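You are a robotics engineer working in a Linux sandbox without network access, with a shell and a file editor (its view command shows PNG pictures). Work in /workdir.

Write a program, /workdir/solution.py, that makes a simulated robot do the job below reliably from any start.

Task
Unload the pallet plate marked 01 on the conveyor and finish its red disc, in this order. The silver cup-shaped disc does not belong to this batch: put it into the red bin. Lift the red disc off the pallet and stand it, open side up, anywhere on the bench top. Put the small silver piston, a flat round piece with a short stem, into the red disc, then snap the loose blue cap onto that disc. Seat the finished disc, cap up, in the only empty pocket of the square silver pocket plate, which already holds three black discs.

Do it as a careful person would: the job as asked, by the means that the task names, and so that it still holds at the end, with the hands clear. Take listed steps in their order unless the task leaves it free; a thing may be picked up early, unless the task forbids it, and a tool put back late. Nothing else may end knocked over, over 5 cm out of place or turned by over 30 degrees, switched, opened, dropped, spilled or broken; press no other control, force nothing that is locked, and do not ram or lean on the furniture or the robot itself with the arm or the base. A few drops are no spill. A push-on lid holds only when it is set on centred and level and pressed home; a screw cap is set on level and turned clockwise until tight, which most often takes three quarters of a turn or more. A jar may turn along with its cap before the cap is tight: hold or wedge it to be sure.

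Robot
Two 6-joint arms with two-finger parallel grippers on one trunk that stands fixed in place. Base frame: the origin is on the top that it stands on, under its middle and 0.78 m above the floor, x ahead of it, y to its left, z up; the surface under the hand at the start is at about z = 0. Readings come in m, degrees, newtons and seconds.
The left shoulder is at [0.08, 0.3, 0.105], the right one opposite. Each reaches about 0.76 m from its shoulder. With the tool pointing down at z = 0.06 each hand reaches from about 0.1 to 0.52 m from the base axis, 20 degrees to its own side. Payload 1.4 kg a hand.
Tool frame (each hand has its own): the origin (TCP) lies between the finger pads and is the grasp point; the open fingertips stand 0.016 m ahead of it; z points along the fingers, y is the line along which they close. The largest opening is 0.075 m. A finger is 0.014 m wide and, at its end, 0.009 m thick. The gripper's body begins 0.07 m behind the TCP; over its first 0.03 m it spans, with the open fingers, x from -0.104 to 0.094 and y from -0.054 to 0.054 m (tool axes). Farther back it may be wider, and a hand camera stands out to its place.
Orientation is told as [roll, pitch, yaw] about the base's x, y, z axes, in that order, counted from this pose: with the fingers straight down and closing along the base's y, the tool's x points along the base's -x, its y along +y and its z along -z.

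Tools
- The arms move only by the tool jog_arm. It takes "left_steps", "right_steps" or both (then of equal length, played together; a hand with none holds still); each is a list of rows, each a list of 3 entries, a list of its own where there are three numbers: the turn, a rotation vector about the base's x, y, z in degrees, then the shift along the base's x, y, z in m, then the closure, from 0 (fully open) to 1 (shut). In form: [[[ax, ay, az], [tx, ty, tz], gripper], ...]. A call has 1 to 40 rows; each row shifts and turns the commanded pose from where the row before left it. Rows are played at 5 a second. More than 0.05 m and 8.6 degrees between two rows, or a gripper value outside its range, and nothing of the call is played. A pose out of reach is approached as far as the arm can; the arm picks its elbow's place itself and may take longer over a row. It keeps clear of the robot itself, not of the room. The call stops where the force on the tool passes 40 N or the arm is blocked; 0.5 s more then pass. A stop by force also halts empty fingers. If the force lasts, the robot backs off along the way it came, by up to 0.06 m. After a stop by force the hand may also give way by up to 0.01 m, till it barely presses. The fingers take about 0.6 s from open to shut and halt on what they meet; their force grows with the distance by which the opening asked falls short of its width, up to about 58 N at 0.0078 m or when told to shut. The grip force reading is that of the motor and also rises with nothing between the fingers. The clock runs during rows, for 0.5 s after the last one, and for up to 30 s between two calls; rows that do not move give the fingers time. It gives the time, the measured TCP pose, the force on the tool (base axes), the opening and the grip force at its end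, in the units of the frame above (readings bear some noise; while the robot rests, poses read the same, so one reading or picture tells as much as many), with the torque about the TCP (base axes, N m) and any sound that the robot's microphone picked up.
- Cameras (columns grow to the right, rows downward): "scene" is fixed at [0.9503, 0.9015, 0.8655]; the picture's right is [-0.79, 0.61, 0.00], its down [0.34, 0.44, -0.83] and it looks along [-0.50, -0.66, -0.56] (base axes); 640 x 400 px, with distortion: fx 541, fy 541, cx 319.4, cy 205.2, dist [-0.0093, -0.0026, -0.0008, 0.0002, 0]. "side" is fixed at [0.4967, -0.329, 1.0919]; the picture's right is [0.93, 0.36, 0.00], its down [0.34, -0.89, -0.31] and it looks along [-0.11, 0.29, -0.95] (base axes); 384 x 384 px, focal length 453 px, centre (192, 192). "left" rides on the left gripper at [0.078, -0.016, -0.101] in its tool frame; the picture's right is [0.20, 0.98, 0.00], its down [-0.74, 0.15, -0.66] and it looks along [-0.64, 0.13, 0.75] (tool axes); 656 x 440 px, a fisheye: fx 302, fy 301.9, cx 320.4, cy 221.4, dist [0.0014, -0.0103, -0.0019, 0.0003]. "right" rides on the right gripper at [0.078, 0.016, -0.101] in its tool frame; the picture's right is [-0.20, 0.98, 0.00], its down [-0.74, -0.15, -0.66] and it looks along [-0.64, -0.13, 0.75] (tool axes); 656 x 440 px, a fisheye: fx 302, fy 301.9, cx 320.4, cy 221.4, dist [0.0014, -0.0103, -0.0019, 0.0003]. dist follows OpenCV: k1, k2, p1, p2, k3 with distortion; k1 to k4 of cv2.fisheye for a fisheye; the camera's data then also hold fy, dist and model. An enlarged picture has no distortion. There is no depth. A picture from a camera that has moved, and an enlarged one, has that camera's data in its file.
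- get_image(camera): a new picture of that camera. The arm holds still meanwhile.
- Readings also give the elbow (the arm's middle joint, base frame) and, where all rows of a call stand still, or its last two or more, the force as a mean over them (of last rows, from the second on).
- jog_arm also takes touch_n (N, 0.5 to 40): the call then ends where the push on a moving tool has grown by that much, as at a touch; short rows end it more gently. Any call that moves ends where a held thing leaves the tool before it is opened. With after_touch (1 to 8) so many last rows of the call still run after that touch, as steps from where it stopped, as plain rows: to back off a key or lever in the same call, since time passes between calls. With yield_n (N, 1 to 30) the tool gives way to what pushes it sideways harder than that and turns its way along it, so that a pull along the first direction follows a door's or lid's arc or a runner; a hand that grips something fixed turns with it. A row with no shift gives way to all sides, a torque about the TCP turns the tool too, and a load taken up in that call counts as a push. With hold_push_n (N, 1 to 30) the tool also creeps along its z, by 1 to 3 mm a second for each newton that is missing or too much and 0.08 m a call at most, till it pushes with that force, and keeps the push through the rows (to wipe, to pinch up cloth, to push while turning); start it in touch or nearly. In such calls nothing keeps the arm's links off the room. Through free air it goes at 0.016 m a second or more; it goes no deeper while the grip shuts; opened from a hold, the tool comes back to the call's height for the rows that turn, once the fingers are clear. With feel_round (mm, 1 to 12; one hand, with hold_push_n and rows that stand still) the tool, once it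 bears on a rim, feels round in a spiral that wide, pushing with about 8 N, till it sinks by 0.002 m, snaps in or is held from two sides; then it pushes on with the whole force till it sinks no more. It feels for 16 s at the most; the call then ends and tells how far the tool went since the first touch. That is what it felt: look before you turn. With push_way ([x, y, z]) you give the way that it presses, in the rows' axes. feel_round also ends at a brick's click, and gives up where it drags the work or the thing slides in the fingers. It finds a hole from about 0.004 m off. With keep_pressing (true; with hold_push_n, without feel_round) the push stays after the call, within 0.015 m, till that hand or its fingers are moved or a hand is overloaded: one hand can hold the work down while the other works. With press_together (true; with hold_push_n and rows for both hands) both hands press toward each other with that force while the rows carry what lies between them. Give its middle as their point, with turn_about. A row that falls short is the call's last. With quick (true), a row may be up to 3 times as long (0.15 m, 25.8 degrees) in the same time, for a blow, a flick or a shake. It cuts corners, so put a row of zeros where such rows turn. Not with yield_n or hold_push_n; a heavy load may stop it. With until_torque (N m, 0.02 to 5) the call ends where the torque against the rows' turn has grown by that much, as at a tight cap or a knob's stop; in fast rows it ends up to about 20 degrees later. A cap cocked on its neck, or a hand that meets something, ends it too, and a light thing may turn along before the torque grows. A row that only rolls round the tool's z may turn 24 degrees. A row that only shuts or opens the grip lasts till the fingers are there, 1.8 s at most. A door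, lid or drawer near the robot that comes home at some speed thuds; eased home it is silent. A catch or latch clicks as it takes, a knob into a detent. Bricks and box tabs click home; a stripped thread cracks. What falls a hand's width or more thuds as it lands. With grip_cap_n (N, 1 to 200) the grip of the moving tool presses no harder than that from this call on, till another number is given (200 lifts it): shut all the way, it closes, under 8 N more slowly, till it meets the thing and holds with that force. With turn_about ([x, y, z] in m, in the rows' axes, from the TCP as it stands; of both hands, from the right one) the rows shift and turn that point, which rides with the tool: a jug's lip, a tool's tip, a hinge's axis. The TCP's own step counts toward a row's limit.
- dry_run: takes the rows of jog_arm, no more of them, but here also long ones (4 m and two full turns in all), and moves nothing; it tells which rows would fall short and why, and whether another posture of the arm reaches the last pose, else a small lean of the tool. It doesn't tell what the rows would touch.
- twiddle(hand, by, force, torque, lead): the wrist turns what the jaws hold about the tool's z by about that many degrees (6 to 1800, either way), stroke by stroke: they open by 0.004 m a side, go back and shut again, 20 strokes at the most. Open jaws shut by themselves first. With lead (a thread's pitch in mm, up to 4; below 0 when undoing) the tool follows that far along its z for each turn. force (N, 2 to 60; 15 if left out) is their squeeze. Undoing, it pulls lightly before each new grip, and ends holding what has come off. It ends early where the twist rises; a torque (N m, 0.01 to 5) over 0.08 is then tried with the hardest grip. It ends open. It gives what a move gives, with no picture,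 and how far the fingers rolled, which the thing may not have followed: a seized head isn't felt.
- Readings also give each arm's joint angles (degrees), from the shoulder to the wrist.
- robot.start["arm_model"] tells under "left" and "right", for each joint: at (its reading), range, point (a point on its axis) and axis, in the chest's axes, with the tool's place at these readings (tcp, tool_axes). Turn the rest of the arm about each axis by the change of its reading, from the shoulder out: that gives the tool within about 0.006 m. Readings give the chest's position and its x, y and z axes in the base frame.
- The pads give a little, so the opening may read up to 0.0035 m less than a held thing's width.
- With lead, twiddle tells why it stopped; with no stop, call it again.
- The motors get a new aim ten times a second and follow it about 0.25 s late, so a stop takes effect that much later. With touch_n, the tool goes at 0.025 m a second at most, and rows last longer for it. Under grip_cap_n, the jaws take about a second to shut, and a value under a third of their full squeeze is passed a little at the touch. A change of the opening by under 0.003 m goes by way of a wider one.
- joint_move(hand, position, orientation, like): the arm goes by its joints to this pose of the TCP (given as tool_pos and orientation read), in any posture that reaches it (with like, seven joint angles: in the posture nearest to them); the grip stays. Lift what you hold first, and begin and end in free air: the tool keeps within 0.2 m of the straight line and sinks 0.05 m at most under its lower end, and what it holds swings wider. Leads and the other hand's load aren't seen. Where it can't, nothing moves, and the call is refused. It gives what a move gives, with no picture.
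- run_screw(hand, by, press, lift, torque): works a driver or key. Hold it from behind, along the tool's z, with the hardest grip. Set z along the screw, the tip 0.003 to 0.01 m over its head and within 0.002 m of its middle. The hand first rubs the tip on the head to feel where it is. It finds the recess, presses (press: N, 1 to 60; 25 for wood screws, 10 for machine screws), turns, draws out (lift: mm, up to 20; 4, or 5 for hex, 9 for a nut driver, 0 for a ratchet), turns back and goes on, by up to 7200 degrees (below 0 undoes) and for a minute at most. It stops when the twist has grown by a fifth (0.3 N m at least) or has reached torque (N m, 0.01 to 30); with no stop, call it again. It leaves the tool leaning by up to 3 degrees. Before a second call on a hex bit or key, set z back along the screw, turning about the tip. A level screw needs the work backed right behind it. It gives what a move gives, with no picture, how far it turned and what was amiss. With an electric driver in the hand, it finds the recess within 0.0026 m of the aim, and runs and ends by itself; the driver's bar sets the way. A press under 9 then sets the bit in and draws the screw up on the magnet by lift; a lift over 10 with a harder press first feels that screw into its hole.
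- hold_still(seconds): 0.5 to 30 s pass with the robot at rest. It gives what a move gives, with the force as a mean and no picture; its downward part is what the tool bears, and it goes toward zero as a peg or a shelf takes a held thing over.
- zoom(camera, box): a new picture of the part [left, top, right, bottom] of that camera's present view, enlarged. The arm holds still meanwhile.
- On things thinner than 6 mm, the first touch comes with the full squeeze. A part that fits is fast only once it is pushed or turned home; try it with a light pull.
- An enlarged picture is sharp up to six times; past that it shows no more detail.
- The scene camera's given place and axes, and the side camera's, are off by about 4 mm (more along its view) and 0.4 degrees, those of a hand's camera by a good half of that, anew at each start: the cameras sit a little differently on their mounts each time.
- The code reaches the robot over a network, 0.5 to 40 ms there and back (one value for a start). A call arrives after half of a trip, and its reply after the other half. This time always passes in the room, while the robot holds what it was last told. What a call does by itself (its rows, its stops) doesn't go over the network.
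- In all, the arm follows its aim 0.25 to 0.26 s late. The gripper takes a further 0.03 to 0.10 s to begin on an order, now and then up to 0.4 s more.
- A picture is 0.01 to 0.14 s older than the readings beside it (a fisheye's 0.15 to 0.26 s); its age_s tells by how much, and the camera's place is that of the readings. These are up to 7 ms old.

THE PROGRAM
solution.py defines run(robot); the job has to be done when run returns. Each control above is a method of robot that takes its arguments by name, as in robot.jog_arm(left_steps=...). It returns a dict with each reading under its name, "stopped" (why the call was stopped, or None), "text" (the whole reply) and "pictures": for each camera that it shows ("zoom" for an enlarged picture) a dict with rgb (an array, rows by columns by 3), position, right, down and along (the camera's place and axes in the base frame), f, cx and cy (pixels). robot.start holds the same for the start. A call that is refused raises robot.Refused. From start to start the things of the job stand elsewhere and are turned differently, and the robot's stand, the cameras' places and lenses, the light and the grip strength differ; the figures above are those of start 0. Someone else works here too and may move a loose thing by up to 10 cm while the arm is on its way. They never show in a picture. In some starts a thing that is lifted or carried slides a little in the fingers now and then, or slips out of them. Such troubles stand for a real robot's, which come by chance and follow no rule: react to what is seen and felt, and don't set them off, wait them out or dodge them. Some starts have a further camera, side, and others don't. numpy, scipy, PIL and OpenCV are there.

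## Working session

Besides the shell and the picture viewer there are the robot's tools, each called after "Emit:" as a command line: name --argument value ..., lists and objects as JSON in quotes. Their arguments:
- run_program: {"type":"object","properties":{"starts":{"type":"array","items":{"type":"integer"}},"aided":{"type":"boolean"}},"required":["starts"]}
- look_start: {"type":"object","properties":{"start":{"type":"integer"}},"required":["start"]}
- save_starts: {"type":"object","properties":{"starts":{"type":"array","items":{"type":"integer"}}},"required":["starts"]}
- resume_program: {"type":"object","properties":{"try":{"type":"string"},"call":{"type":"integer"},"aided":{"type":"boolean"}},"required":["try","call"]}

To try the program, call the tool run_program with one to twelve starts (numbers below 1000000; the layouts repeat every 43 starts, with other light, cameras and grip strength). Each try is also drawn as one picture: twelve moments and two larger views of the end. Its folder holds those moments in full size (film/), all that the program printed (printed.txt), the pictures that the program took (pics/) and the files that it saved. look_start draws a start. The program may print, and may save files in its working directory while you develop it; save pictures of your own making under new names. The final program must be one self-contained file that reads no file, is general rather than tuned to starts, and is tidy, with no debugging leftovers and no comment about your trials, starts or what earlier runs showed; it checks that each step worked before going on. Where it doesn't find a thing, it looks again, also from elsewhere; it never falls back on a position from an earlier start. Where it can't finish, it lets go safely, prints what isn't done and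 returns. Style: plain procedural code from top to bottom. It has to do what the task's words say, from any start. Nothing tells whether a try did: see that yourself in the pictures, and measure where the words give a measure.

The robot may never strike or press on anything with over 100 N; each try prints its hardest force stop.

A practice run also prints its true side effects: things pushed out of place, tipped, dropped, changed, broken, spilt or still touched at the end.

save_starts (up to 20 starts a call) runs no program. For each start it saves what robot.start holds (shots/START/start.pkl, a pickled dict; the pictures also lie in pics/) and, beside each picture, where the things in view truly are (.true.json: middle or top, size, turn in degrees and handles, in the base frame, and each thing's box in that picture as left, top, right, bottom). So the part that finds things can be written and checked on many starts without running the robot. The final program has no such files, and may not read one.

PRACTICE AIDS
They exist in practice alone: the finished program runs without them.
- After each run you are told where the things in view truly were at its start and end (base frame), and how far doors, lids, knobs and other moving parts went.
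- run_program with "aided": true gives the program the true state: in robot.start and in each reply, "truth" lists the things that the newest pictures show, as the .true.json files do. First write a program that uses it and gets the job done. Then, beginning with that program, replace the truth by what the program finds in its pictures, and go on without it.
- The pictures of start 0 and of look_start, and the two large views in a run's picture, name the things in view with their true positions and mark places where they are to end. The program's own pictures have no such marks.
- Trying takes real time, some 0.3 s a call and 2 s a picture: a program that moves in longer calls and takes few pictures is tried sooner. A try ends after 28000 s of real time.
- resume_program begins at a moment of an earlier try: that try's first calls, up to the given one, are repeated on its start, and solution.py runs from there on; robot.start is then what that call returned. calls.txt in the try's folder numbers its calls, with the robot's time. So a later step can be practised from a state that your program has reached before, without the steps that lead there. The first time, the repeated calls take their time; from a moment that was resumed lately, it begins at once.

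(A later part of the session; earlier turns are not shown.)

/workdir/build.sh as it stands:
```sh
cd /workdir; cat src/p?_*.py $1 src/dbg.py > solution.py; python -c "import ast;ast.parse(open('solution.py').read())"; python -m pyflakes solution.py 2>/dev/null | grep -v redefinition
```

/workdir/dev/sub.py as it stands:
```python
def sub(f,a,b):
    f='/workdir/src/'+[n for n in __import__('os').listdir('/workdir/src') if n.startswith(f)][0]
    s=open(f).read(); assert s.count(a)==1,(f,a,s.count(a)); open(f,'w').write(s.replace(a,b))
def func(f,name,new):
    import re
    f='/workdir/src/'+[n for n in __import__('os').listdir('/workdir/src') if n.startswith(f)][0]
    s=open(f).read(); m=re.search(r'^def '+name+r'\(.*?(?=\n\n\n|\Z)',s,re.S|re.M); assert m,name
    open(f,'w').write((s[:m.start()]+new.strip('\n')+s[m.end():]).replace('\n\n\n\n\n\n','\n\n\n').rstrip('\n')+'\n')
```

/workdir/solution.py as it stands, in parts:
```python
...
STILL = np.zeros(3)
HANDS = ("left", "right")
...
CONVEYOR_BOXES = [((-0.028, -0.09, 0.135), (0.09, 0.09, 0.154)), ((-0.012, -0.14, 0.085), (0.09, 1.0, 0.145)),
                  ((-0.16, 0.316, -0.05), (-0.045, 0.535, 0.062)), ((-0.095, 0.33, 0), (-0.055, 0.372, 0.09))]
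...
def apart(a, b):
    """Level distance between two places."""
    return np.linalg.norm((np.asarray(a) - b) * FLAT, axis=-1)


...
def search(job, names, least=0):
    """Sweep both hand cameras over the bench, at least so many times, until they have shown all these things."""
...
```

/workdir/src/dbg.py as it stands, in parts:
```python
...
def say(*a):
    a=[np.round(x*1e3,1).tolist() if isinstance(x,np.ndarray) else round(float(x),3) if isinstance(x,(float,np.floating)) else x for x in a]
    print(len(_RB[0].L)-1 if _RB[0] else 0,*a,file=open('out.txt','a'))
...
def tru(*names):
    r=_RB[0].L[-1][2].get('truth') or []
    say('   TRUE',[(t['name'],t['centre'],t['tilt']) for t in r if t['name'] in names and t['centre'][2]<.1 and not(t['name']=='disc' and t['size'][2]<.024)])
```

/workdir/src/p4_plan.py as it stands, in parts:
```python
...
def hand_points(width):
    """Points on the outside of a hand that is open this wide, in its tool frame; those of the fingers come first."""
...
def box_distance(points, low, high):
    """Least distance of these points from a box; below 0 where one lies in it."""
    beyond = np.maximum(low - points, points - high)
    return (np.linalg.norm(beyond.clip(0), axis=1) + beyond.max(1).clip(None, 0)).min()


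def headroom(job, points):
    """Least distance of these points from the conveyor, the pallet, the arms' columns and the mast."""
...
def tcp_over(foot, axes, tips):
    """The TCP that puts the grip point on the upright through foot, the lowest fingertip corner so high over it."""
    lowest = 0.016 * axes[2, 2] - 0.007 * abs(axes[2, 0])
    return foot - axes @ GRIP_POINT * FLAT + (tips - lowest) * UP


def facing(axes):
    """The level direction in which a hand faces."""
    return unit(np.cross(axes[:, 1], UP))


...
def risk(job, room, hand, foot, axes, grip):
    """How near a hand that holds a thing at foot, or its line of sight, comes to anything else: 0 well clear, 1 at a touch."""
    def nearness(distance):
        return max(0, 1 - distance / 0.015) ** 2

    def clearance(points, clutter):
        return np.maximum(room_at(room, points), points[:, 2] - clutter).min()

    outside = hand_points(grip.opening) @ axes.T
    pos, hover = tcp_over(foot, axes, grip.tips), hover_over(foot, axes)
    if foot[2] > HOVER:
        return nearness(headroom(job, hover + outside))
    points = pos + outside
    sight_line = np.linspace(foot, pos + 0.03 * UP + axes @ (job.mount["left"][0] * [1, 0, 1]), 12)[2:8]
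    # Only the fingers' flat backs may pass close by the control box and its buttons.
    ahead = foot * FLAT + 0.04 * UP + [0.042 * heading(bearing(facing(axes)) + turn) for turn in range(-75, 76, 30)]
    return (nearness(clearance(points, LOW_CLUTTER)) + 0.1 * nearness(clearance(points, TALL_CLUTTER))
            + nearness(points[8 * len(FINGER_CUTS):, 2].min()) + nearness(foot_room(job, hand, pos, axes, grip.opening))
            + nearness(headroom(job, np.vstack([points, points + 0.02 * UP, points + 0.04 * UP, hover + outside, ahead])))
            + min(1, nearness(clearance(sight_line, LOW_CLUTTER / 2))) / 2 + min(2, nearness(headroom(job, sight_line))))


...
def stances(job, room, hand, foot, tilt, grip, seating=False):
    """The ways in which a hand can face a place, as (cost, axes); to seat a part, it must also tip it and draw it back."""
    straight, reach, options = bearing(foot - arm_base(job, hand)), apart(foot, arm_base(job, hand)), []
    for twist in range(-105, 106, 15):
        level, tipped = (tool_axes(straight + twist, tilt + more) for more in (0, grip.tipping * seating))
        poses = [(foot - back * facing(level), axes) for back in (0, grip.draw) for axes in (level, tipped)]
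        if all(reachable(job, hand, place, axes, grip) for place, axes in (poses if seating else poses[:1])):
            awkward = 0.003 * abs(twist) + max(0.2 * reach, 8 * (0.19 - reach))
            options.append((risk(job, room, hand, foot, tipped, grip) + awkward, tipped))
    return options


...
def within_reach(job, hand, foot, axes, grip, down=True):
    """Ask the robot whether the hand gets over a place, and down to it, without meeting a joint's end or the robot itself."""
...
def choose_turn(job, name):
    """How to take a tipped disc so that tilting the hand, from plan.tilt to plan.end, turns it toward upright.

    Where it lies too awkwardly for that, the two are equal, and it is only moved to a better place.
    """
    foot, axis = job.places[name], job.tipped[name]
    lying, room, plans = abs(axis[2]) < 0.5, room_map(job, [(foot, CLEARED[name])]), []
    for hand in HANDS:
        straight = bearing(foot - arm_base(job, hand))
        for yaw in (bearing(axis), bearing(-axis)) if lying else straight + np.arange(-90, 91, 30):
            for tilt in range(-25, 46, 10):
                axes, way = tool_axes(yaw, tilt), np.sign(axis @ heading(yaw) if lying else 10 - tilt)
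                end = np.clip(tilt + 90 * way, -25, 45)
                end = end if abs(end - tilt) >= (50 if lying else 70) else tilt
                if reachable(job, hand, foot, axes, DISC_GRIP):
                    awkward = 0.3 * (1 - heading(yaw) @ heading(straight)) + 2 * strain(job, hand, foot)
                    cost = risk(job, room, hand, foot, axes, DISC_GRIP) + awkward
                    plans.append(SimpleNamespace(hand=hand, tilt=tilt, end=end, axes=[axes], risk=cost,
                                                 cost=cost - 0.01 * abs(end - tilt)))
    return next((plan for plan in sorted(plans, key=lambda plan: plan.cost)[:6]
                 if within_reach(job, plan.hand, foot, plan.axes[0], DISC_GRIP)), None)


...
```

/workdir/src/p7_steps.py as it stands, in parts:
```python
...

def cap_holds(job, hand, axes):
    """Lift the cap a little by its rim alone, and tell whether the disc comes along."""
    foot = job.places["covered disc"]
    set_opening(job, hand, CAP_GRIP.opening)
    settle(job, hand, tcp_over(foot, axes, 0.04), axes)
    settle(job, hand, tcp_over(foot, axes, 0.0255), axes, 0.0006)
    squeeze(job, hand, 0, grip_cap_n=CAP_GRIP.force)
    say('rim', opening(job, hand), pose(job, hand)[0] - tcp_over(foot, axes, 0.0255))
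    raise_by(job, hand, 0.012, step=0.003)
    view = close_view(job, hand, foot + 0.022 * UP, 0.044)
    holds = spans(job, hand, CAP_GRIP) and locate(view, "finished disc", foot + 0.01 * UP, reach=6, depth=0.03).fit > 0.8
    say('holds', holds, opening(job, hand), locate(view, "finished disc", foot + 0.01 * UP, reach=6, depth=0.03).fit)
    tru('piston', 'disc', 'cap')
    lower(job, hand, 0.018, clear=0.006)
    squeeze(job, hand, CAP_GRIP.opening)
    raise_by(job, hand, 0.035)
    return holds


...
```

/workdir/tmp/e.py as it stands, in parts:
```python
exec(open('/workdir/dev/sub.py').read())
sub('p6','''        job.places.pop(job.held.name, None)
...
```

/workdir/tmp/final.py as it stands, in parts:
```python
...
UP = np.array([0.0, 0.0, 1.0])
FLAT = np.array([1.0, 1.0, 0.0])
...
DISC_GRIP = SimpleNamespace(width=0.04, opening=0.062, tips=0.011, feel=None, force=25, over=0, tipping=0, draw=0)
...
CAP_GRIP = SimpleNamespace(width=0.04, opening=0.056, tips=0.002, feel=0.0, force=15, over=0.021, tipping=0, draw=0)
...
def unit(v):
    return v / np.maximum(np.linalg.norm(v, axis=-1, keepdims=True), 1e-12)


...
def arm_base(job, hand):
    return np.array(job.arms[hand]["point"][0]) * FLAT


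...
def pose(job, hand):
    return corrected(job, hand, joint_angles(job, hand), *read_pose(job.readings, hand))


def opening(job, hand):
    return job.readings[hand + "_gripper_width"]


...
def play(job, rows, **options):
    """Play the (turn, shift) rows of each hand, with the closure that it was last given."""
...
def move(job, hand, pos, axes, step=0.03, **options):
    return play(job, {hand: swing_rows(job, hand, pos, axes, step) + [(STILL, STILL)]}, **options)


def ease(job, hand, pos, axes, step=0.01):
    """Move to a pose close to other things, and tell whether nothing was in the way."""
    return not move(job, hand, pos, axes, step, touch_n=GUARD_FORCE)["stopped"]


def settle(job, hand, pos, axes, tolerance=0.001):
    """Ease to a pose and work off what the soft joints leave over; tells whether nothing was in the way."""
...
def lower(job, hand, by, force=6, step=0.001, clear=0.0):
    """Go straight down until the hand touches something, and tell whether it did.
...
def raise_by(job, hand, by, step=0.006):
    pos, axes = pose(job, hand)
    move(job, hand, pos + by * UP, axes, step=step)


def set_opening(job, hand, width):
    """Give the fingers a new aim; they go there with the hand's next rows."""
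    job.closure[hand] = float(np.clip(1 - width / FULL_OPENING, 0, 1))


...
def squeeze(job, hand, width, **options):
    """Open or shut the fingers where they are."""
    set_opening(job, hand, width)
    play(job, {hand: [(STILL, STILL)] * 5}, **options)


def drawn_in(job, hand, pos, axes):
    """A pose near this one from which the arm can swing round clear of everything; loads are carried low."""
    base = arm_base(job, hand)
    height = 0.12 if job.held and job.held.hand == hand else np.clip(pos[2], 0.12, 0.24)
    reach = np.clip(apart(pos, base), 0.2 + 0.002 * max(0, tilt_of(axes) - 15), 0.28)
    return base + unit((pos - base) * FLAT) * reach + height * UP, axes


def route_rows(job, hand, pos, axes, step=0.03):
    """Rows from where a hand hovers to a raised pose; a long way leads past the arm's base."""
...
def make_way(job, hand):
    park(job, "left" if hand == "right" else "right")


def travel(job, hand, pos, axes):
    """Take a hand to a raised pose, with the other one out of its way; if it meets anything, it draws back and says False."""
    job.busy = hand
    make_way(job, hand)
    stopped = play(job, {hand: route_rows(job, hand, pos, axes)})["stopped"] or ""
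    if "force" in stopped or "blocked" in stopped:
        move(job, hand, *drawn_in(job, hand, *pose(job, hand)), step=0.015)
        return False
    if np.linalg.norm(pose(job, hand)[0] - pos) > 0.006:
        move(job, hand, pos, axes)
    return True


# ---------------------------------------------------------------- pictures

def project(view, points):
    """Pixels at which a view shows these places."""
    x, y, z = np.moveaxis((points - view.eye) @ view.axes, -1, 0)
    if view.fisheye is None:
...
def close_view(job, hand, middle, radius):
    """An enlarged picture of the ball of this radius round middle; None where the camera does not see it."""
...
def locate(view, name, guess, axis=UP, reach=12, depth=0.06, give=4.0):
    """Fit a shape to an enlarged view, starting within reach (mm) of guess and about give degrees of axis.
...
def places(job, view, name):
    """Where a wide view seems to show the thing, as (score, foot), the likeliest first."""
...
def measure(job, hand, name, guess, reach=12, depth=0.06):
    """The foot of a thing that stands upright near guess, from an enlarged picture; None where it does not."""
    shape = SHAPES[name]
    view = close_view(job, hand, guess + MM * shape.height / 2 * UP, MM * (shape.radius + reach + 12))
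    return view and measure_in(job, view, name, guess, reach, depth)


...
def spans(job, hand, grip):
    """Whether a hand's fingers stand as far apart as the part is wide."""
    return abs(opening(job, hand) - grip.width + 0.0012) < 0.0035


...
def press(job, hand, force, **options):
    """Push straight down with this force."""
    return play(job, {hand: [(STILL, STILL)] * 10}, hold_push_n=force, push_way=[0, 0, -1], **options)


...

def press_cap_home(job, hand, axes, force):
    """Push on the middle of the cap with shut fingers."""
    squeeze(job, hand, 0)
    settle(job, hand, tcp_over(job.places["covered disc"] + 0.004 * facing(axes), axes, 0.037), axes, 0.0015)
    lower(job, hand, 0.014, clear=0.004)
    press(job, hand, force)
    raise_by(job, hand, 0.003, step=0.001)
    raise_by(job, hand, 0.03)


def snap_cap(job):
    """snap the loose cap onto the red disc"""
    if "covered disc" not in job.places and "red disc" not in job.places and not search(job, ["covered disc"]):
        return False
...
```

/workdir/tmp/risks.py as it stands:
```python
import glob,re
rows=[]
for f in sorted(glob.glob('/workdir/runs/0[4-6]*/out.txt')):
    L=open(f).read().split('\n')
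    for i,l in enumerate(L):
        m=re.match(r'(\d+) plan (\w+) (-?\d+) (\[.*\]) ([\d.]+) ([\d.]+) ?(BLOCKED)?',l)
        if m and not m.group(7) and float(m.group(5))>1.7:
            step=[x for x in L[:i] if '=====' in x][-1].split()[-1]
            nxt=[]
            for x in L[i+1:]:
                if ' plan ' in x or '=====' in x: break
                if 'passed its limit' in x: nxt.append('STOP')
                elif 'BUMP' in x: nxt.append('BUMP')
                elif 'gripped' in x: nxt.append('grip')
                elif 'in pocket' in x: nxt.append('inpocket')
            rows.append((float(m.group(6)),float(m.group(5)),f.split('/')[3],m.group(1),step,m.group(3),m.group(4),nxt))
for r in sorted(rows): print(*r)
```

```bash
cd /workdir && cat > tmp/lost.py <<'E'
import glob,re,os
n=0
for f in sorted(glob.glob('/workdir/runs/0[3-6]*/out.txt')):
    d=os.path.dirname(f)
    if not os.path.exists(d+'/solution.py'): continue
    s=open(d+'/solution.py').read()
    inj='DROPPED' in s
    L=open(f).read().split('\n')
    n+=not inj
    for i,l in enumerate(L):
        m=re.match(r'(\d+) LOST (silver disc|red disc|finished disc|cap|piston)',l)
        if m:
            name=m.group(2)
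            land=next((x for x in L[i+1:] if re.search(r'fit . (tipped )?'+name+r' 0\.[7-9]|fit . (tipped )?'+name+' 1',x) and 'pallet' not in x),'')
            mm=re.search(r'fit . (.*?) [\d.]+ (\[.*?\])',land)
            print(os.path.basename(d),'inj' if inj else 'REAL',m.group(1),name,'->',mm and (mm.group(1),mm.group(2)), 'NOTDONE' if 'Not done' in open(d+'/printed.txt').read() else '')
print(n)
E
python tmp/lost.py
```

```text
030_start20 REAL 36 red disc -> ('tipped red disc', '[218.2, -84.9, 18.2]') 
032_start20 REAL 32 red disc -> ('red disc', '[330.5, 178.8, -1.0]') 
033_start11 REAL 34 silver disc -> ('tipped silver disc', '[380.4, -171.7, 20.6]') 
033_start16 REAL 58 red disc -> ('tipped red disc', '[467.9, 30.2, 20.3]') NOTDONE
034_start16 REAL 90 piston -> ('piston', '[313.7, 337.5, 2.3]') 
034_start19 REAL 195 finished disc -> ('finished disc', '[218.3, -27.7, 0.7]') 
034_start19 REAL 224 finished disc -> ('finished disc', '[292.0, -10.8, 0.9]') 
034_start23 REAL 60 red disc -> ('red disc', '[338.0, 133.4, -0.9]') 
034_start29 REAL 93 piston -> ('piston', '[343.1, 41.9, 2.8]') 
035_start35 REAL 48 silver disc -> ('silver disc', '[411.1, -164.9, -5.0]') 
035_start37 REAL 196 finished disc -> ('finished disc', '[112.9, -63.0, 0.4]') 
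035_start39 REAL 65 red disc -> ('red disc', '[378.0, 241.7, 1.1]') 
039_start64 REAL 213 finished disc -> ('finished disc', '[347.6, 21.7, 18.5]') 
041_start3 REAL 40 silver disc -> ('silver disc', '[372.1, -324.2, -0.8]') 
041_start3 REAL 85 red disc -> ('red disc', '[192.9, -11.9, 3.9]') 
041_start3 REAL 265 cap -> ('cap', '[614.0, -27.4, 19.2]') 
041_start51 REAL 61 red disc -> ('red disc', '[309.5, -184.3, 0.5]') 
043_start58 REAL 146 cap -> ('cap', '[494.0, 67.1, 25.8]') 
044_start65 REAL 31 silver disc -> ('silver disc', '[260.1, -82.7, -6.7]') 
045_start66 REAL 34 silver disc -> ('silver disc', '[534.8, -111.5, -2.6]') 
045_start67 REAL 36 silver disc -> ('tipped silver disc', '[435.7, -161.1, 1.6]') 
045_start67 REAL 116 piston -> ('piston', '[273.3, 26.4, -0.3]') 
045_start67 REAL 197 cap -> ('cap', '[544.8, 66.2, 26.2]') 
045_start69 REAL 59 red disc -> ('red disc', '[287.0, -150.6, 0.2]') 
048_start126 REAL 39 silver disc -> ('silver disc', '[377.7, -147.3, 0.3]') 
049_start105 REAL 36 silver disc -> ('silver disc', '[511.0, -62.2, 3.3]') 
049_start106 REAL 65 red disc -> ('red disc', '[412.8, -41.0, -4.5]') 
049_start107 REAL 62 red disc -> ('red disc', '[325.7, -159.5, 2.8]') 
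049_start107 REAL 97 piston -> ('piston', '[138.0, 4.2, -0.1]') 
050_start112 REAL 39 silver disc -> ('silver disc', '[237.6, -227.4, 2.2]') 
050_start112 REAL 453 finished disc -> ('tipped finished disc', '[284.3, 7.9, 5.5]') 
050_start114 REAL 59 red disc -> ('red disc', '[288.7, 246.5, 0.8]') 
050_start119 REAL 32 silver disc -> ('silver disc', '[510.1, -73.0, 6.0]') 
051_start110 REAL 126 piston -> None 
051_start111 REAL 124 piston -> None 
051_start112 REAL 122 piston -> None 
051_start124 REAL 115 piston -> None 
051_start127 REAL 121 piston -> None 
051_start128 REAL 138 piston -> None 
051_start129 REAL 111 piston -> None 
053_start124 REAL 159 piston -> None 
053_start125 REAL 261 piston -> None 
053_start150 REAL 113 piston -> None 
053_start164 REAL 113 piston -> None 
053_start168 REAL 383 piston -> None 
053_start211 REAL 200 piston -> None 
053_start254 REAL 205 piston -> None 
054_start125 REAL 306 piston -> None 
054_start168 REAL 170 piston -> None 
054_start193 REAL 113 piston -> None 
054_start297 REAL 41 silver disc -> ('tipped silver disc', '[596.6, 338.3, 5.8]') NOTDONE
054_start340 REAL 168 piston -> None 
054_start383 REAL 163 piston -> None 
056_start112 REAL 127 piston -> None 
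056_start139 REAL 107 piston -> None 
056_start140 REAL 128 piston -> None 
056_start141 REAL 107 piston -> None 
056_start297 REAL 171 piston -> None 
056_start67 REAL 59 red disc -> ('red disc', '[244.1, -31.6, -2.2]') 
056_start67 REAL 172 piston -> None 
057_start142 REAL 33 silver disc -> ('tipped silver disc', '[530.8, -126.4, 19.1]') 
057_start142 REAL 54 silver disc -> ('tipped silver disc', '[530.8, -126.4, 19.1]') 
057_start142 REAL 153 silver disc -> ('silver disc', '[194.6, -81.5, -0.4]') 
057_start142 REAL 180 silver disc -> None 
057_start142 REAL 198 red disc -> ('red disc', '[316.8, 4.3, 0.9]') 
057_start143 REAL 48 silver disc -> None 
057_start143 REAL 74 silver disc -> None 
057_start143 REAL 93 red disc -> ('red disc', '[164.6, 50.4, 5.2]') 
057_start144 REAL 32 silver disc -> None 
057_start144 REAL 58 silver disc -> None 
057_start144 REAL 77 red disc -> ('red disc', '[249.9, 10.1, 4.0]') 
059_start1014 REAL 62 red disc -> ('red disc', '[366.5, 182.6, -2.0]') 
059_start1017 REAL 38 silver disc -> ('silver disc', '[432.3, -171.6, -3.0]') 
059_start1017 REAL 69 silver disc -> None 
060_start145 inj 35 silver disc -> ('silver disc', '[346.6, -171.4, 4.7]') 
060_start147 inj 140 cap -> ('cap', '[332.5, -57.6, 0.8]') 
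060_start148 inj 150 cap -> ('cap', '[419.8, -8.4, 25.1]') NOTDONE
060_start149 inj 41 silver disc -> ('silver disc', '[442.0, -120.6, -3.7]') 
060_start149 inj 152 piston -> None 
060_start151 inj 197 finished disc -> ('finished disc', '[243.3, 81.9, -0.1]') 
060_start152 inj 35 silver disc -> None 
060_start152 inj 108 piston -> ('piston', '[220.4, 14.8, -1.7]') 
060_start153 inj 33 silver disc -> ('tipped silver disc', '[535.8, -232.5, 16.7]') 
060_start153 inj 81 silver disc -> ('tipped silver disc', '[532.6, -231.1, 15.3]') 
060_start153 inj 157 red disc -> ('red disc', '[275.2, -91.6, -2.0]') 
063_start154 REAL 57 silver disc -> ('tipped silver disc', '[470.6, -62.1, -1.9]') 
063_start155 REAL 36 silver disc -> ('silver disc', '[542.2, 30.1, -0.5]') NOTDONE
063_start158 REAL 98 piston -> ('piston', '[239.0, -84.8, 3.1]') 
190
```

```bash
cd /workdir && python tmp/risks.py | grep -E " 0(4[5-9]|5[0-9]|6[0-9])_" | grep -v "063_start155\|insert_piston" ; python - <<'E'
exec(open('/workdir/dev/sub.py').read())
func('p7','press_cap_home','''def press_cap_home(job, hand, axes, force):
    """Push on the middle of the cap with shut fingers; returns the TCP's height as they touched it."""
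    squeeze(job, hand, 0)
    settle(job, hand, tcp_over(job.places["covered disc"] + 0.004 * facing(axes), axes, 0.037), axes, 0.0015)
    lower(job, hand, 0.014, clear=0.004)
    top = pose(job, hand)[0][2]
    press(job, hand, force)
    say('pressed', job.snapped)
    tru('piston', 'cap')
    raise_by(job, hand, 0.003, step=0.001)
    raise_by(job, hand, 0.03)
    return top
''')
func('p7','cap_holds','''def cap_holds(job, hand, axes, top):
    """Lift the cap a little by its rim alone, just below the height top, and tell whether the disc comes along."""
    foot = measure(job, hand, "covered disc", job.places["covered disc"])
    if foot is None:
        return False
    set_opening(job, hand, CAP_GRIP.opening)
    for above in (0.01, -0.003):
        settle(job, hand, tcp_over(foot, axes, 0) * FLAT + (top + above) * UP, axes, 0.0006)
    squeeze(job, hand, 0, grip_cap_n=CAP_GRIP.force)
    say('rim', opening(job, hand), pose(job, hand)[0] - tcp_over(foot, axes, 0.0255))
    raise_by(job, hand, 0.014, step=0.003)
    view = close_view(job, hand, foot + 0.022 * UP, 0.044)
    holds = spans(job, hand, CAP_GRIP) and locate(view, "finished disc", foot + 0.012 * UP, reach=6, depth=0.03).fit > 0.88
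    say('holds', holds, opening(job, hand), locate(view, "finished disc", foot + 0.012 * UP, reach=6, depth=0.03).fit)
    tru('piston', 'disc', 'cap')
    lower(job, hand, 0.02, clear=0.008)
    squeeze(job, hand, CAP_GRIP.opening)
    raise_by(job, hand, 0.035)
    return holds
''')
sub('p7','''        press_cap_home(job, hand, axes, force)
    if not job.snapped and measure(job, hand, "covered disc", job.places["covered disc"]) is not None:
        job.snapped = cap_holds(job, hand, axes)
''','''        top = press_cap_home(job, hand, axes, force)
    else:
        job.snapped = job.snapped or cap_holds(job, hand, axes, top)
''')
sub('p4','''    """How near a hand that holds a thing at foot, or its line of sight, comes to anything else: 0 well clear, 1 at a touch."""
''','''    """How near a hand that holds a thing at foot, or its line of sight, comes to anything else.

    It is 0 well clear, 1 at a touch, and infinite where the hand would surely run into the furniture.
    """
''')
sub('p4','''    points = pos + outside
    sight_line''','''    points = pos + outside
    if headroom(job, np.vstack([points, hover + outside])) < -0.015:
        return np.inf
    sight_line''')
sub('p4','''            options.append((risk(job, room, hand, foot, tipped, grip) + awkward, tipped))
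    return options
''','''            options.append((risk(job, room, hand, foot, tipped, grip) + awkward, tipped))
    return [option for option in options if option[0] < np.inf]
''')
sub('p4','''                 if within_reach(job, plan.hand, foot, plan.axes[0], DISC_GRIP)), None)
''','''                 if plan.cost < np.inf and within_reach(job, plan.hand, foot, plan.axes[0], DISC_GRIP)), None)
''')
func('p1','travel','''def travel(job, hand, pos, axes):
    """Take a hand to a raised pose, with the other one out of its way; if it meets anything, it draws back and says False.

    Where there is little room, it stops short and feels its way in.
    """
    job.busy = hand
    make_way(job, hand)
    tight = headroom(job, pos + hand_points(DISC_GRIP.opening) @ axes.T) < 0.008
    say('TIGHT', headroom(job, pos + hand_points(DISC_GRIP.opening) @ axes.T)) if tight else None
    short = 0.04 * tight * unit((pos - arm_base(job, hand)) * FLAT)
    stopped = play(job, {hand: route_rows(job, hand, pos - short, axes)})["stopped"] or ""
    if "force" in stopped or "blocked" in stopped or tight and not ease(job, hand, pos, axes):
        move(job, hand, *drawn_in(job, hand, *pose(job, hand)), step=0.015)
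        return False
    if np.linalg.norm(pose(job, hand)[0] - pos) > 0.006:
        move(job, hand, pos, axes)
    return True
''')
E
cat dev/final.py; grep -n "def headroom" -A8 src/p4_plan.py | head -3
```

```text
1.571 1.811 050_start110 142 discard_silver_disc 55 [45] []
1.583 1.823 050_start110 157 discard_silver_disc 55 [-45] []
1.585 1.705 050_start119 111 discard_silver_disc 35 [-30] []
2.029 2.269 050_start110 172 discard_silver_disc 55 [-15] []
2.058 2.192 059_start1016 118 snap_cap 5 [15, 0] []
2.08 2.32 050_start110 188 discard_silver_disc 55 [15] []
2.447 2.687 049_start105 69 discard_silver_disc 55 [45] []
2.968 3.118 050_start119 69 discard_silver_disc 40 [-60] ['BUMP']
3.147 3.357 050_start119 63 discard_silver_disc 50 [-45] []
3.927 4.077 050_start119 77 discard_silver_disc 40 [-60] []
4.1 4.34 050_start119 95 discard_silver_disc 55 [-45] ['grip']
4.136 4.316 050_start119 81 discard_silver_disc 45 [-60] ['BUMP']
4.336 4.426 050_start119 91 discard_silver_disc 30 [0] []
"""Final build: the sources without the development lines."""
import glob,re,ast
text=''.join(open(f).read() for f in sorted(glob.glob('/workdir/src/p?_*.py')))
lines=[l for l in text.split('\n') if not re.match(r'\s*(say|show|keep|tru)\(',l)]
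text='\n'.join(lines).rstrip('\n')+'\n'
text=re.sub(r'\n{4,}','\n\n\n',text)
ast.parse(text)
open('/workdir/tmp/final.py','w').write(text)
print(len(text.split('\n')),'lines; longest',max(map(len,text.split('\n'))))
36:def headroom(job, points):
37-    """Least distance of these points from the conveyor, the pallet, the arms' columns and the mast."""
38-    distances = [apart(points, STILL).min() - 0.05]
```

```bash
cd /workdir && python - <<'E'
exec(open('/workdir/dev/sub.py').read())
func('p4','headroom','''def conveyor_room(job, points):
    """Least distance of these points from the conveyor and the pallet, once it is known where they are."""
    if not job.pallet:
        return np.inf
    return min(box_distance((points - job.pallet.origin) @ job.pallet.axes, *box) for box in CONVEYOR_BOXES)


def headroom(job, points):
    """Least distance of these points from the conveyor, the pallet, the arms' columns and the mast."""
    columns = [np.maximum(apart(points, arm_base(job, hand)) - 0.04, points[:, 2] - 0.15).min() for hand in HANDS]
    return min(conveyor_room(job, points), apart(points, STILL).min() - 0.05, *columns)
''')
sub('p4','if headroom(job, np.vstack([points, hover + outside])) < -0.015:','if conveyor_room(job, np.vstack([points, hover + outside])) < -0.015:')
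sub('p4','where the hand would surely run into the furniture','where the hand would surely run into the conveyor')
sub('p1','''    tight = headroom(job, pos + hand_points(DISC_GRIP.opening) @ axes.T) < 0.008
    say('TIGHT', headroom(job, pos + hand_points(DISC_GRIP.opening) @ axes.T)) if tight else None
''','''    tight = conveyor_room(job, pos + hand_points(DISC_GRIP.opening) @ axes.T) < 0.008
    say('TIGHT', conveyor_room(job, pos + hand_points(DISC_GRIP.opening) @ axes.T)) if tight else None
''')
sub('p1','Where there is little room, it stops short','Close to the conveyor it stops short')
E
cat > tmp/deaf.py <<'E'


_play = play
def play(job, rows, **options):
    was = job.snapped
    reply = _play(job, rows, **options)
    if job.snapped and not was:
        say('SNAP-UNHEARD')
    job.snapped = was
    return reply
E
sh build.sh tmp/deaf.py; python -c "import ast;ast.parse(open('/workdir/solution.py').read())"; sed -n '/^def box_distance/,/^def foot_room/p' src/p4_plan.py
```

```text
def box_distance(points, low, high):
    """Least distance of these points from a box; below 0 where one lies in it."""
    beyond = np.maximum(low - points, points - high)
    return (np.linalg.norm(beyond.clip(0), axis=1) + beyond.max(1).clip(None, 0)).min()


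def conveyor_room(job, points):
    """Least distance of these points from the conveyor and the pallet, once it is known where they are."""
    if not job.pallet:
        return np.inf
    return min(box_distance((points - job.pallet.origin) @ job.pallet.axes, *box) for box in CONVEYOR_BOXES)


def headroom(job, points):
    """Least distance of these points from the conveyor, the pallet, the arms' columns and the mast."""
    columns = [np.maximum(apart(points, arm_base(job, hand)) - 0.04, points[:, 2] - 0.15).min() for hand in HANDS]
    return min(conveyor_room(job, points), apart(points, STILL).min() - 0.05, *columns)


def foot_room(job, hand, pos, axes, width):
```

Emit:
run_program --starts '[155,158,119,105]' --aided true

```text
start 155: the program ran to its end; ended at 598 s after 363 calls; force stops 0; side effects: none; picture: runs/064_start155/film.png
truly, at the start (base frame, m): disc middle [0.564, -0.065, 0.161], turned 0.0 degrees; rejects bin middle [0.465, -0.227, 0.025], turned -169.0 degrees; disc middle [0.564, 0.061, 0.161], turned 0.0 degrees; work bench top [0.225, 0.35, 0.0], turned 0.0 degrees; piston middle [0.278, 0.121, 0.008], turned 153.0 degrees; silver plate second pocket top [0.347, 0.041, 0.008], turned 0.0 degrees; conveyor stop button middle [0.432, 0.349, 0.06], slid to -0.0 (shut 0.0, open 0.004); emergency stop middle [0.49, 0.349, 0.081], slid to 0.0 (shut 0.0, open 0.008); conveyor start button middle [0.432, 0.388, 0.06], slid to -0.0 (shut 0.0, open 0.004); belt speed dial middle [0.441, 0.435, 0.064], turned to 0.0 degrees (shut -45.0, open 45.0); destination switch middle [0.443, 0.503, 0.064], turned to -45.0 degrees (shut -45.0, open 45.0); main switch middle [0.496, 0.503, 0.064], turned to 90.0 degrees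 (shut 0.0, open 90.0); cap middle [0.25, -0.152, 0.004], turned 0.0 degrees; parts scale middle [0.588, -0.4, 0.009], turned 0.0 degrees; disc tray middle [0.265, 0.5, 0.008], turned 0.0 degrees; cap middle [0.413, 0.041, 0.031], turned 0.0 degrees
truly, at the end (base frame, m): disc middle [0.459, -0.231, 0.016], turned -15.0 degrees; rejects bin middle [0.465, -0.227, 0.025], turned -169.0 degrees; disc middle [0.345, 0.042, 0.021], turned 18.0 degrees; work bench top [0.225, 0.35, 0.0], turned 0.0 degrees; piston middle [0.346, 0.043, 0.021], turned 170.0 degrees; silver plate second pocket top [0.347, 0.041, 0.008], turned 0.0 degrees; disc tray middle [0.265, 0.5, 0.008], turned 0.0 degrees; belt speed dial middle [0.441, 0.435, 0.064], turned to 0.0 degrees (shut -45.0, open 45.0); conveyor start button middle [0.432, 0.388, 0.06], slid to -0.0 (shut 0.0, open 0.004); destination switch middle [0.443, 0.503, 0.064], turned to -45.0 degrees (shut -45.0, open 45.0); conveyor stop button middle [0.432, 0.349, 0.06], slid to -0.0 (shut 0.0, open 0.004); pallet gate middle [0.471, 0.6, 0.135], slid to 0.0 (shut 0.0, open 0.024); emergency stop middle [0.49, 0.349, 0.081], slid to 0.0 (shut 0.0, open 0.008); main switch middle [0.496, 0.503, 0.064], turned to 90.0 degrees (shut 0.0, open 90.0); measure button middle [0.336, 0.71, 0.027], slid to -0.0 (shut 0.0, open 0.004); parts scale middle [0.588, -0.4, 0.009], turned 0.0 degrees
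truly, parts that move: conveyor stop button slides from 0 (shut) to 4 (open) mm: -0 at the start, -0 to -0 on the way, -0 at the end; emergency stop slides from 0 (shut) to 8 (open) mm: 0 at the start, 0 to 0 on the way, 0 at the end; conveyor start button slides from 0 (shut) to 4 (open) mm: -0 at the start, -0 to -0 on the way, -0 at the end; belt speed dial turns from -45 (shut) to 45 (open) degrees: 0 at the start, 0 to 0 on the way, 0 at the end; destination switch turns from -45 (shut) to 45 (open) degrees: -45 at the start, -45 to -45 on the way, -45 at the end; main switch turns from 0 (shut) to 90 (open) degrees: 90 at the start, 90 to 90 on the way, 90 at the end; pallet gate slides from 0 (shut) to 24 (open) mm: 0 at the start, 0 to 0 on the way, 0 at the end; measure button slides from 0 (shut) to 4 (open) mm: -0 at the start, -0 to -0 on the way, -0 at the end
Slipped from the fingers: finished disc
Trying again: seat the finished disc in the empty pocket

start 158: the program ran to its end; ended at 467 s after 278 calls; force stops 0; side effects: none; picture: runs/064_start158/film.png
truly, at the start (base frame, m): disc middle [0.564, -0.065, 0.161], turned 0.0 degrees; rejects bin middle [0.419, -0.251, 0.025], turned 105.0 degrees; disc middle [0.564, 0.061, 0.161], turned 0.0 degrees; work bench top [0.225, 0.35, 0.0], turned 0.0 degrees; piston middle [0.426, 0.139, 0.008], turned -43.0 degrees; silver plate second pocket top [0.514, 0.073, 0.008], turned 0.0 degrees; conveyor stop button middle [0.432, 0.349, 0.06], slid to -0.0 (shut 0.0, open 0.004); emergency stop middle [0.49, 0.349, 0.081], slid to 0.0 (shut 0.0, open 0.008); conveyor start button middle [0.432, 0.388, 0.06], slid to -0.0 (shut 0.0, open 0.004); belt speed dial middle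 [0.441, 0.435, 0.064], turned to 0.0 degrees (shut -45.0, open 45.0); cap middle [0.417, -0.12, 0.004], turned 0.0 degrees; destination switch middle [0.443, 0.503, 0.064], turned to -45.0 degrees (shut -45.0, open 45.0); main switch middle [0.496, 0.503, 0.064], turned to 90.0 degrees (shut 0.0, open 90.0); parts scale middle [0.588, -0.4, 0.009], turned 0.0 degrees; disc tray middle [0.265, 0.5, 0.008], turned 0.0 degrees; cap middle [0.58, 0.073, 0.031], turned 0.0 degrees
truly, at the end (base frame, m): disc middle [0.414, -0.262, 0.016], turned 48.0 degrees; rejects bin middle [0.419, -0.251, 0.025], turned 105.0 degrees; disc middle [0.512, 0.073, 0.021], turned 63.0 degrees; work bench top [0.225, 0.35, 0.0], turned 0.0 degrees; piston middle [0.512, 0.073, 0.021], turned 3.0 degrees; silver plate second pocket top [0.513, 0.073, 0.008], turned 0.0 degrees; disc tray middle [0.265, 0.5, 0.008], turned 0.0 degrees; belt speed dial middle [0.441, 0.435, 0.064], turned to 0.0 degrees (shut -45.0, open 45.0); conveyor start button middle [0.432, 0.388, 0.06], slid to -0.0 (shut 0.0, open 0.004); destination switch middle [0.443, 0.503, 0.064], turned to -45.0 degrees (shut -45.0, open 45.0); conveyor stop button middle [0.432, 0.349, 0.06], slid to -0.0 (shut 0.0, open 0.004); pallet gate middle [0.471, 0.6, 0.135], slid to 0.0 (shut 0.0, open 0.024); emergency stop middle [0.49, 0.349, 0.081], slid to 0.0 (shut 0.0, open 0.008); main switch middle [0.496, 0.503, 0.064], turned to 90.0 degrees (shut 0.0, open 90.0); parts scale middle [0.588, -0.4, 0.009], turned 0.0 degrees; parts scale tare button middle [0.64, -0.462, 0.019], slid to -0.0 (shut 0.0, open 0.002)
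truly, parts that move: conveyor stop button slides from 0 (shut) to 4 (open) mm: -0 at the start, -0 to -0 on the way, -0 at the end; emergency stop slides from 0 (shut) to 8 (open) mm: 0 at the start, 0 to 0 on the way, 0 at the end; conveyor start button slides from 0 (shut) to 4 (open) mm: -0 at the start, -0 to -0 on the way, -0 at the end; belt speed dial turns from -45 (shut) to 45 (open) degrees: 0 at the start, 0 to 0 on the way, 0 at the end; destination switch turns from -45 (shut) to 45 (open) degrees: -45 at the start, -45 to -45 on the way, -45 at the end; main switch turns from 0 (shut) to 90 (open) degrees: 90 at the start, 90 to 90 on the way, 90 at the end; parts scale tare button slides from 0 (shut) to 2 (open) mm: -0 at the start, -0 to -0 on the way, -0 at the end; pallet gate slides from 0 (shut) to 24 (open) mm: 0 at the start, 0 to 0 on the way, 0 at the end

start 119: the program ran to its end; ended at 559 s after 327 calls; force stops 0; side effects: none; picture: runs/064_start119/film.png
truly, at the start (base frame, m): disc middle [0.564, -0.065, 0.161], turned 0.0 degrees; rejects bin middle [0.243, -0.428, 0.025], turned -59.0 degrees; disc middle [0.564, 0.061, 0.161], turned 0.0 degrees; work bench top [0.225, 0.35, 0.0], turned 0.0 degrees; piston middle [0.401, 0.016, 0.008], turned 140.0 degrees; silver plate second pocket top [0.347, -0.096, 0.008], turned 0.0 degrees; conveyor stop button middle [0.432, 0.349, 0.06], slid to -0.0 (shut 0.0, open 0.004); emergency stop middle [0.49, 0.349, 0.081], slid to 0.0 (shut 0.0, open 0.008); conveyor start button middle [0.432, 0.388, 0.06], slid to -0.0 (shut 0.0, open 0.004); belt speed dial middle [0.441, 0.435, 0.064], turned to 0.0 degrees (shut -45.0, open 45.0); disc middle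 [0.413, -0.162, 0.019], turned 0.0 degrees; disc middle [0.347, -0.162, 0.019], turned 0.0 degrees; cap middle [0.25, -0.289, 0.004], turned 0.0 degrees; pocket plate middle [0.38, -0.129, 0.008], turned 0.0 degrees; destination switch middle [0.443, 0.503, 0.064], turned to -45.0 degrees (shut -45.0, open 45.0); cap middle [0.413, -0.096, 0.031], turned 0.0 degrees
truly, at the end (base frame, m): disc middle [0.229, -0.42, 0.016], turned -46.0 degrees; rejects bin middle [0.243, -0.428, 0.025], turned -59.0 degrees; disc middle [0.345, -0.097, 0.021], turned 4.0 degrees; work bench top [0.225, 0.35, 0.0], turned 0.0 degrees; piston middle [0.345, -0.097, 0.021], turned 102.0 degrees; silver plate second pocket top [0.347, -0.096, 0.008], turned 0.0 degrees; disc tray middle [0.265, 0.5, 0.008], turned 0.0 degrees; belt speed dial middle [0.441, 0.435, 0.064], turned to 0.0 degrees (shut -45.0, open 45.0); conveyor start button middle [0.432, 0.388, 0.06], slid to -0.0 (shut 0.0, open 0.004); destination switch middle [0.443, 0.503, 0.064], turned to -45.0 degrees (shut -45.0, open 45.0); conveyor stop button middle [0.432, 0.349, 0.06], slid to -0.0 (shut 0.0, open 0.004); pallet gate middle [0.471, 0.6, 0.135], slid to 0.0 (shut 0.0, open 0.024); emergency stop middle [0.49, 0.349, 0.081], slid to 0.0 (shut 0.0, open 0.008); main switch middle [0.496, 0.503, 0.064], turned to 90.0 degrees (shut 0.0, open 90.0); measure button middle [0.336, 0.71, 0.027], slid to -0.0 (shut 0.0, open 0.004); disc middle [0.347, -0.162, 0.019], turned 0.0 degrees
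truly, parts that move: conveyor stop button slides from 0 (shut) to 4 (open) mm: -0 at the start, -0 to -0 on the way, -0 at the end; emergency stop slides from 0 (shut) to 8 (open) mm: 0 at the start, 0 to 0 on the way, 0 at the end; conveyor start button slides from 0 (shut) to 4 (open) mm: -0 at the start, -0 to -0 on the way, -0 at the end; belt speed dial turns from -45 (shut) to 45 (open) degrees: 0 at the start, 0 to 0 on the way, 0 at the end; destination switch turns from -45 (shut) to 45 (open) degrees: -45 at the start, -45 to -45 on the way, -45 at the end; main switch turns from 0 (shut) to 90 (open) degrees: 90 at the start, 90 to 90 on the way, 90 at the end; pallet gate slides from 0 (shut) to 24 (open) mm: 0 at the start, 0 to 0 on the way, 0 at the end; measure button slides from 0 (shut) to 4 (open) mm: -0 at the start, -0 to -0 on the way, -0 at the end
Trying again: snap the loose cap onto the red disc

start 105: the program ran to its end; ended at 416 s after 257 calls; force stops 0; side effects: none; picture: runs/064_start105/film.png
truly, at the start (base frame, m): disc middle [0.564, -0.065, 0.161], turned 0.0 degrees; rejects bin middle [0.37, -0.338, 0.025], turned 55.0 degrees; disc middle [0.564, 0.061, 0.161], turned 0.0 degrees; work bench top [0.225, 0.35, 0.0], turned 0.0 degrees; piston middle [0.223, 0.121, 0.008], turned 115.0 degrees; silver plate second pocket top [0.347, -0.006, 0.008], turned 0.0 degrees; conveyor stop button middle [0.432, 0.349, 0.06], slid to -0.0 (shut 0.0, open 0.004); emergency stop middle [0.49, 0.349, 0.081], slid to 0.0 (shut 0.0, open 0.008); conveyor start button middle [0.432, 0.388, 0.06], slid to -0.0 (shut 0.0, open 0.004); belt speed dial middle [0.441, 0.435, 0.064], turned to 0.0 degrees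 (shut -45.0, open 45.0); cap middle [0.25, -0.199, 0.004], turned 0.0 degrees; destination switch middle [0.443, 0.503, 0.064], turned to -45.0 degrees (shut -45.0, open 45.0); main switch middle [0.496, 0.503, 0.064], turned to 90.0 degrees (shut 0.0, open 90.0); parts scale middle [0.588, -0.4, 0.009], turned 0.0 degrees; disc middle [0.413, -0.072, 0.019], turned 0.0 degrees; disc middle [0.347, -0.072, 0.019], turned 0.0 degrees
truly, at the end (base frame, m): disc middle [0.358, -0.335, 0.016], turned -33.0 degrees; rejects bin middle [0.37, -0.338, 0.025], turned 55.0 degrees; disc middle [0.346, -0.007, 0.021], turned 14.0 degrees; work bench top [0.225, 0.35, 0.0], turned 0.0 degrees; piston middle [0.346, -0.007, 0.021], turned 15.0 degrees; silver plate second pocket top [0.347, -0.006, 0.008], turned 0.0 degrees; disc tray middle [0.265, 0.5, 0.008], turned 0.0 degrees; belt speed dial middle [0.441, 0.435, 0.064], turned to 0.0 degrees (shut -45.0, open 45.0); conveyor start button middle [0.432, 0.388, 0.06], slid to -0.0 (shut 0.0, open 0.004); destination switch middle [0.443, 0.503, 0.064], turned to -45.0 degrees (shut -45.0, open 45.0); conveyor stop button middle [0.432, 0.349, 0.06], slid to -0.0 (shut 0.0, open 0.004); pallet gate middle [0.471, 0.6, 0.135], slid to 0.0 (shut 0.0, open 0.024); emergency stop middle [0.49, 0.349, 0.081], slid to 0.0 (shut 0.0, open 0.008); main switch middle [0.496, 0.503, 0.064], turned to 90.0 degrees (shut 0.0, open 90.0); measure button middle [0.336, 0.71, 0.027], slid to -0.0 (shut 0.0, open 0.004); parts scale middle [0.588, -0.4, 0.009], turned 0.0 degrees
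truly, parts that move: conveyor stop button slides from 0 (shut) to 4 (open) mm: -0 at the start, -0 to -0 on the way, -0 at the end; emergency stop slides from 0 (shut) to 8 (open) mm: 0 at the start, 0 to 0 on the way, 0 at the end; conveyor start button slides from 0 (shut) to 4 (open) mm: -0 at the start, -0 to -0 on the way, -0 at the end; belt speed dial turns from -45 (shut) to 45 (open) degrees: 0 at the start, 0 to 0 on the way, 0 at the end; destination switch turns from -45 (shut) to 45 (open) degrees: -45 at the start, -45 to -45 on the way, -45 at the end; main switch turns from 0 (shut) to 90 (open) degrees: 90 at the start, 90 to 90 on the way, 90 at the end; pallet gate slides from 0 (shut) to 24 (open) mm: 0 at the start, 0 to 0 on the way, 0 at the end; measure button slides from 0 (shut) to 4 (open) mm: -0 at the start, -0 to -0 on the way, -0 at the end
```

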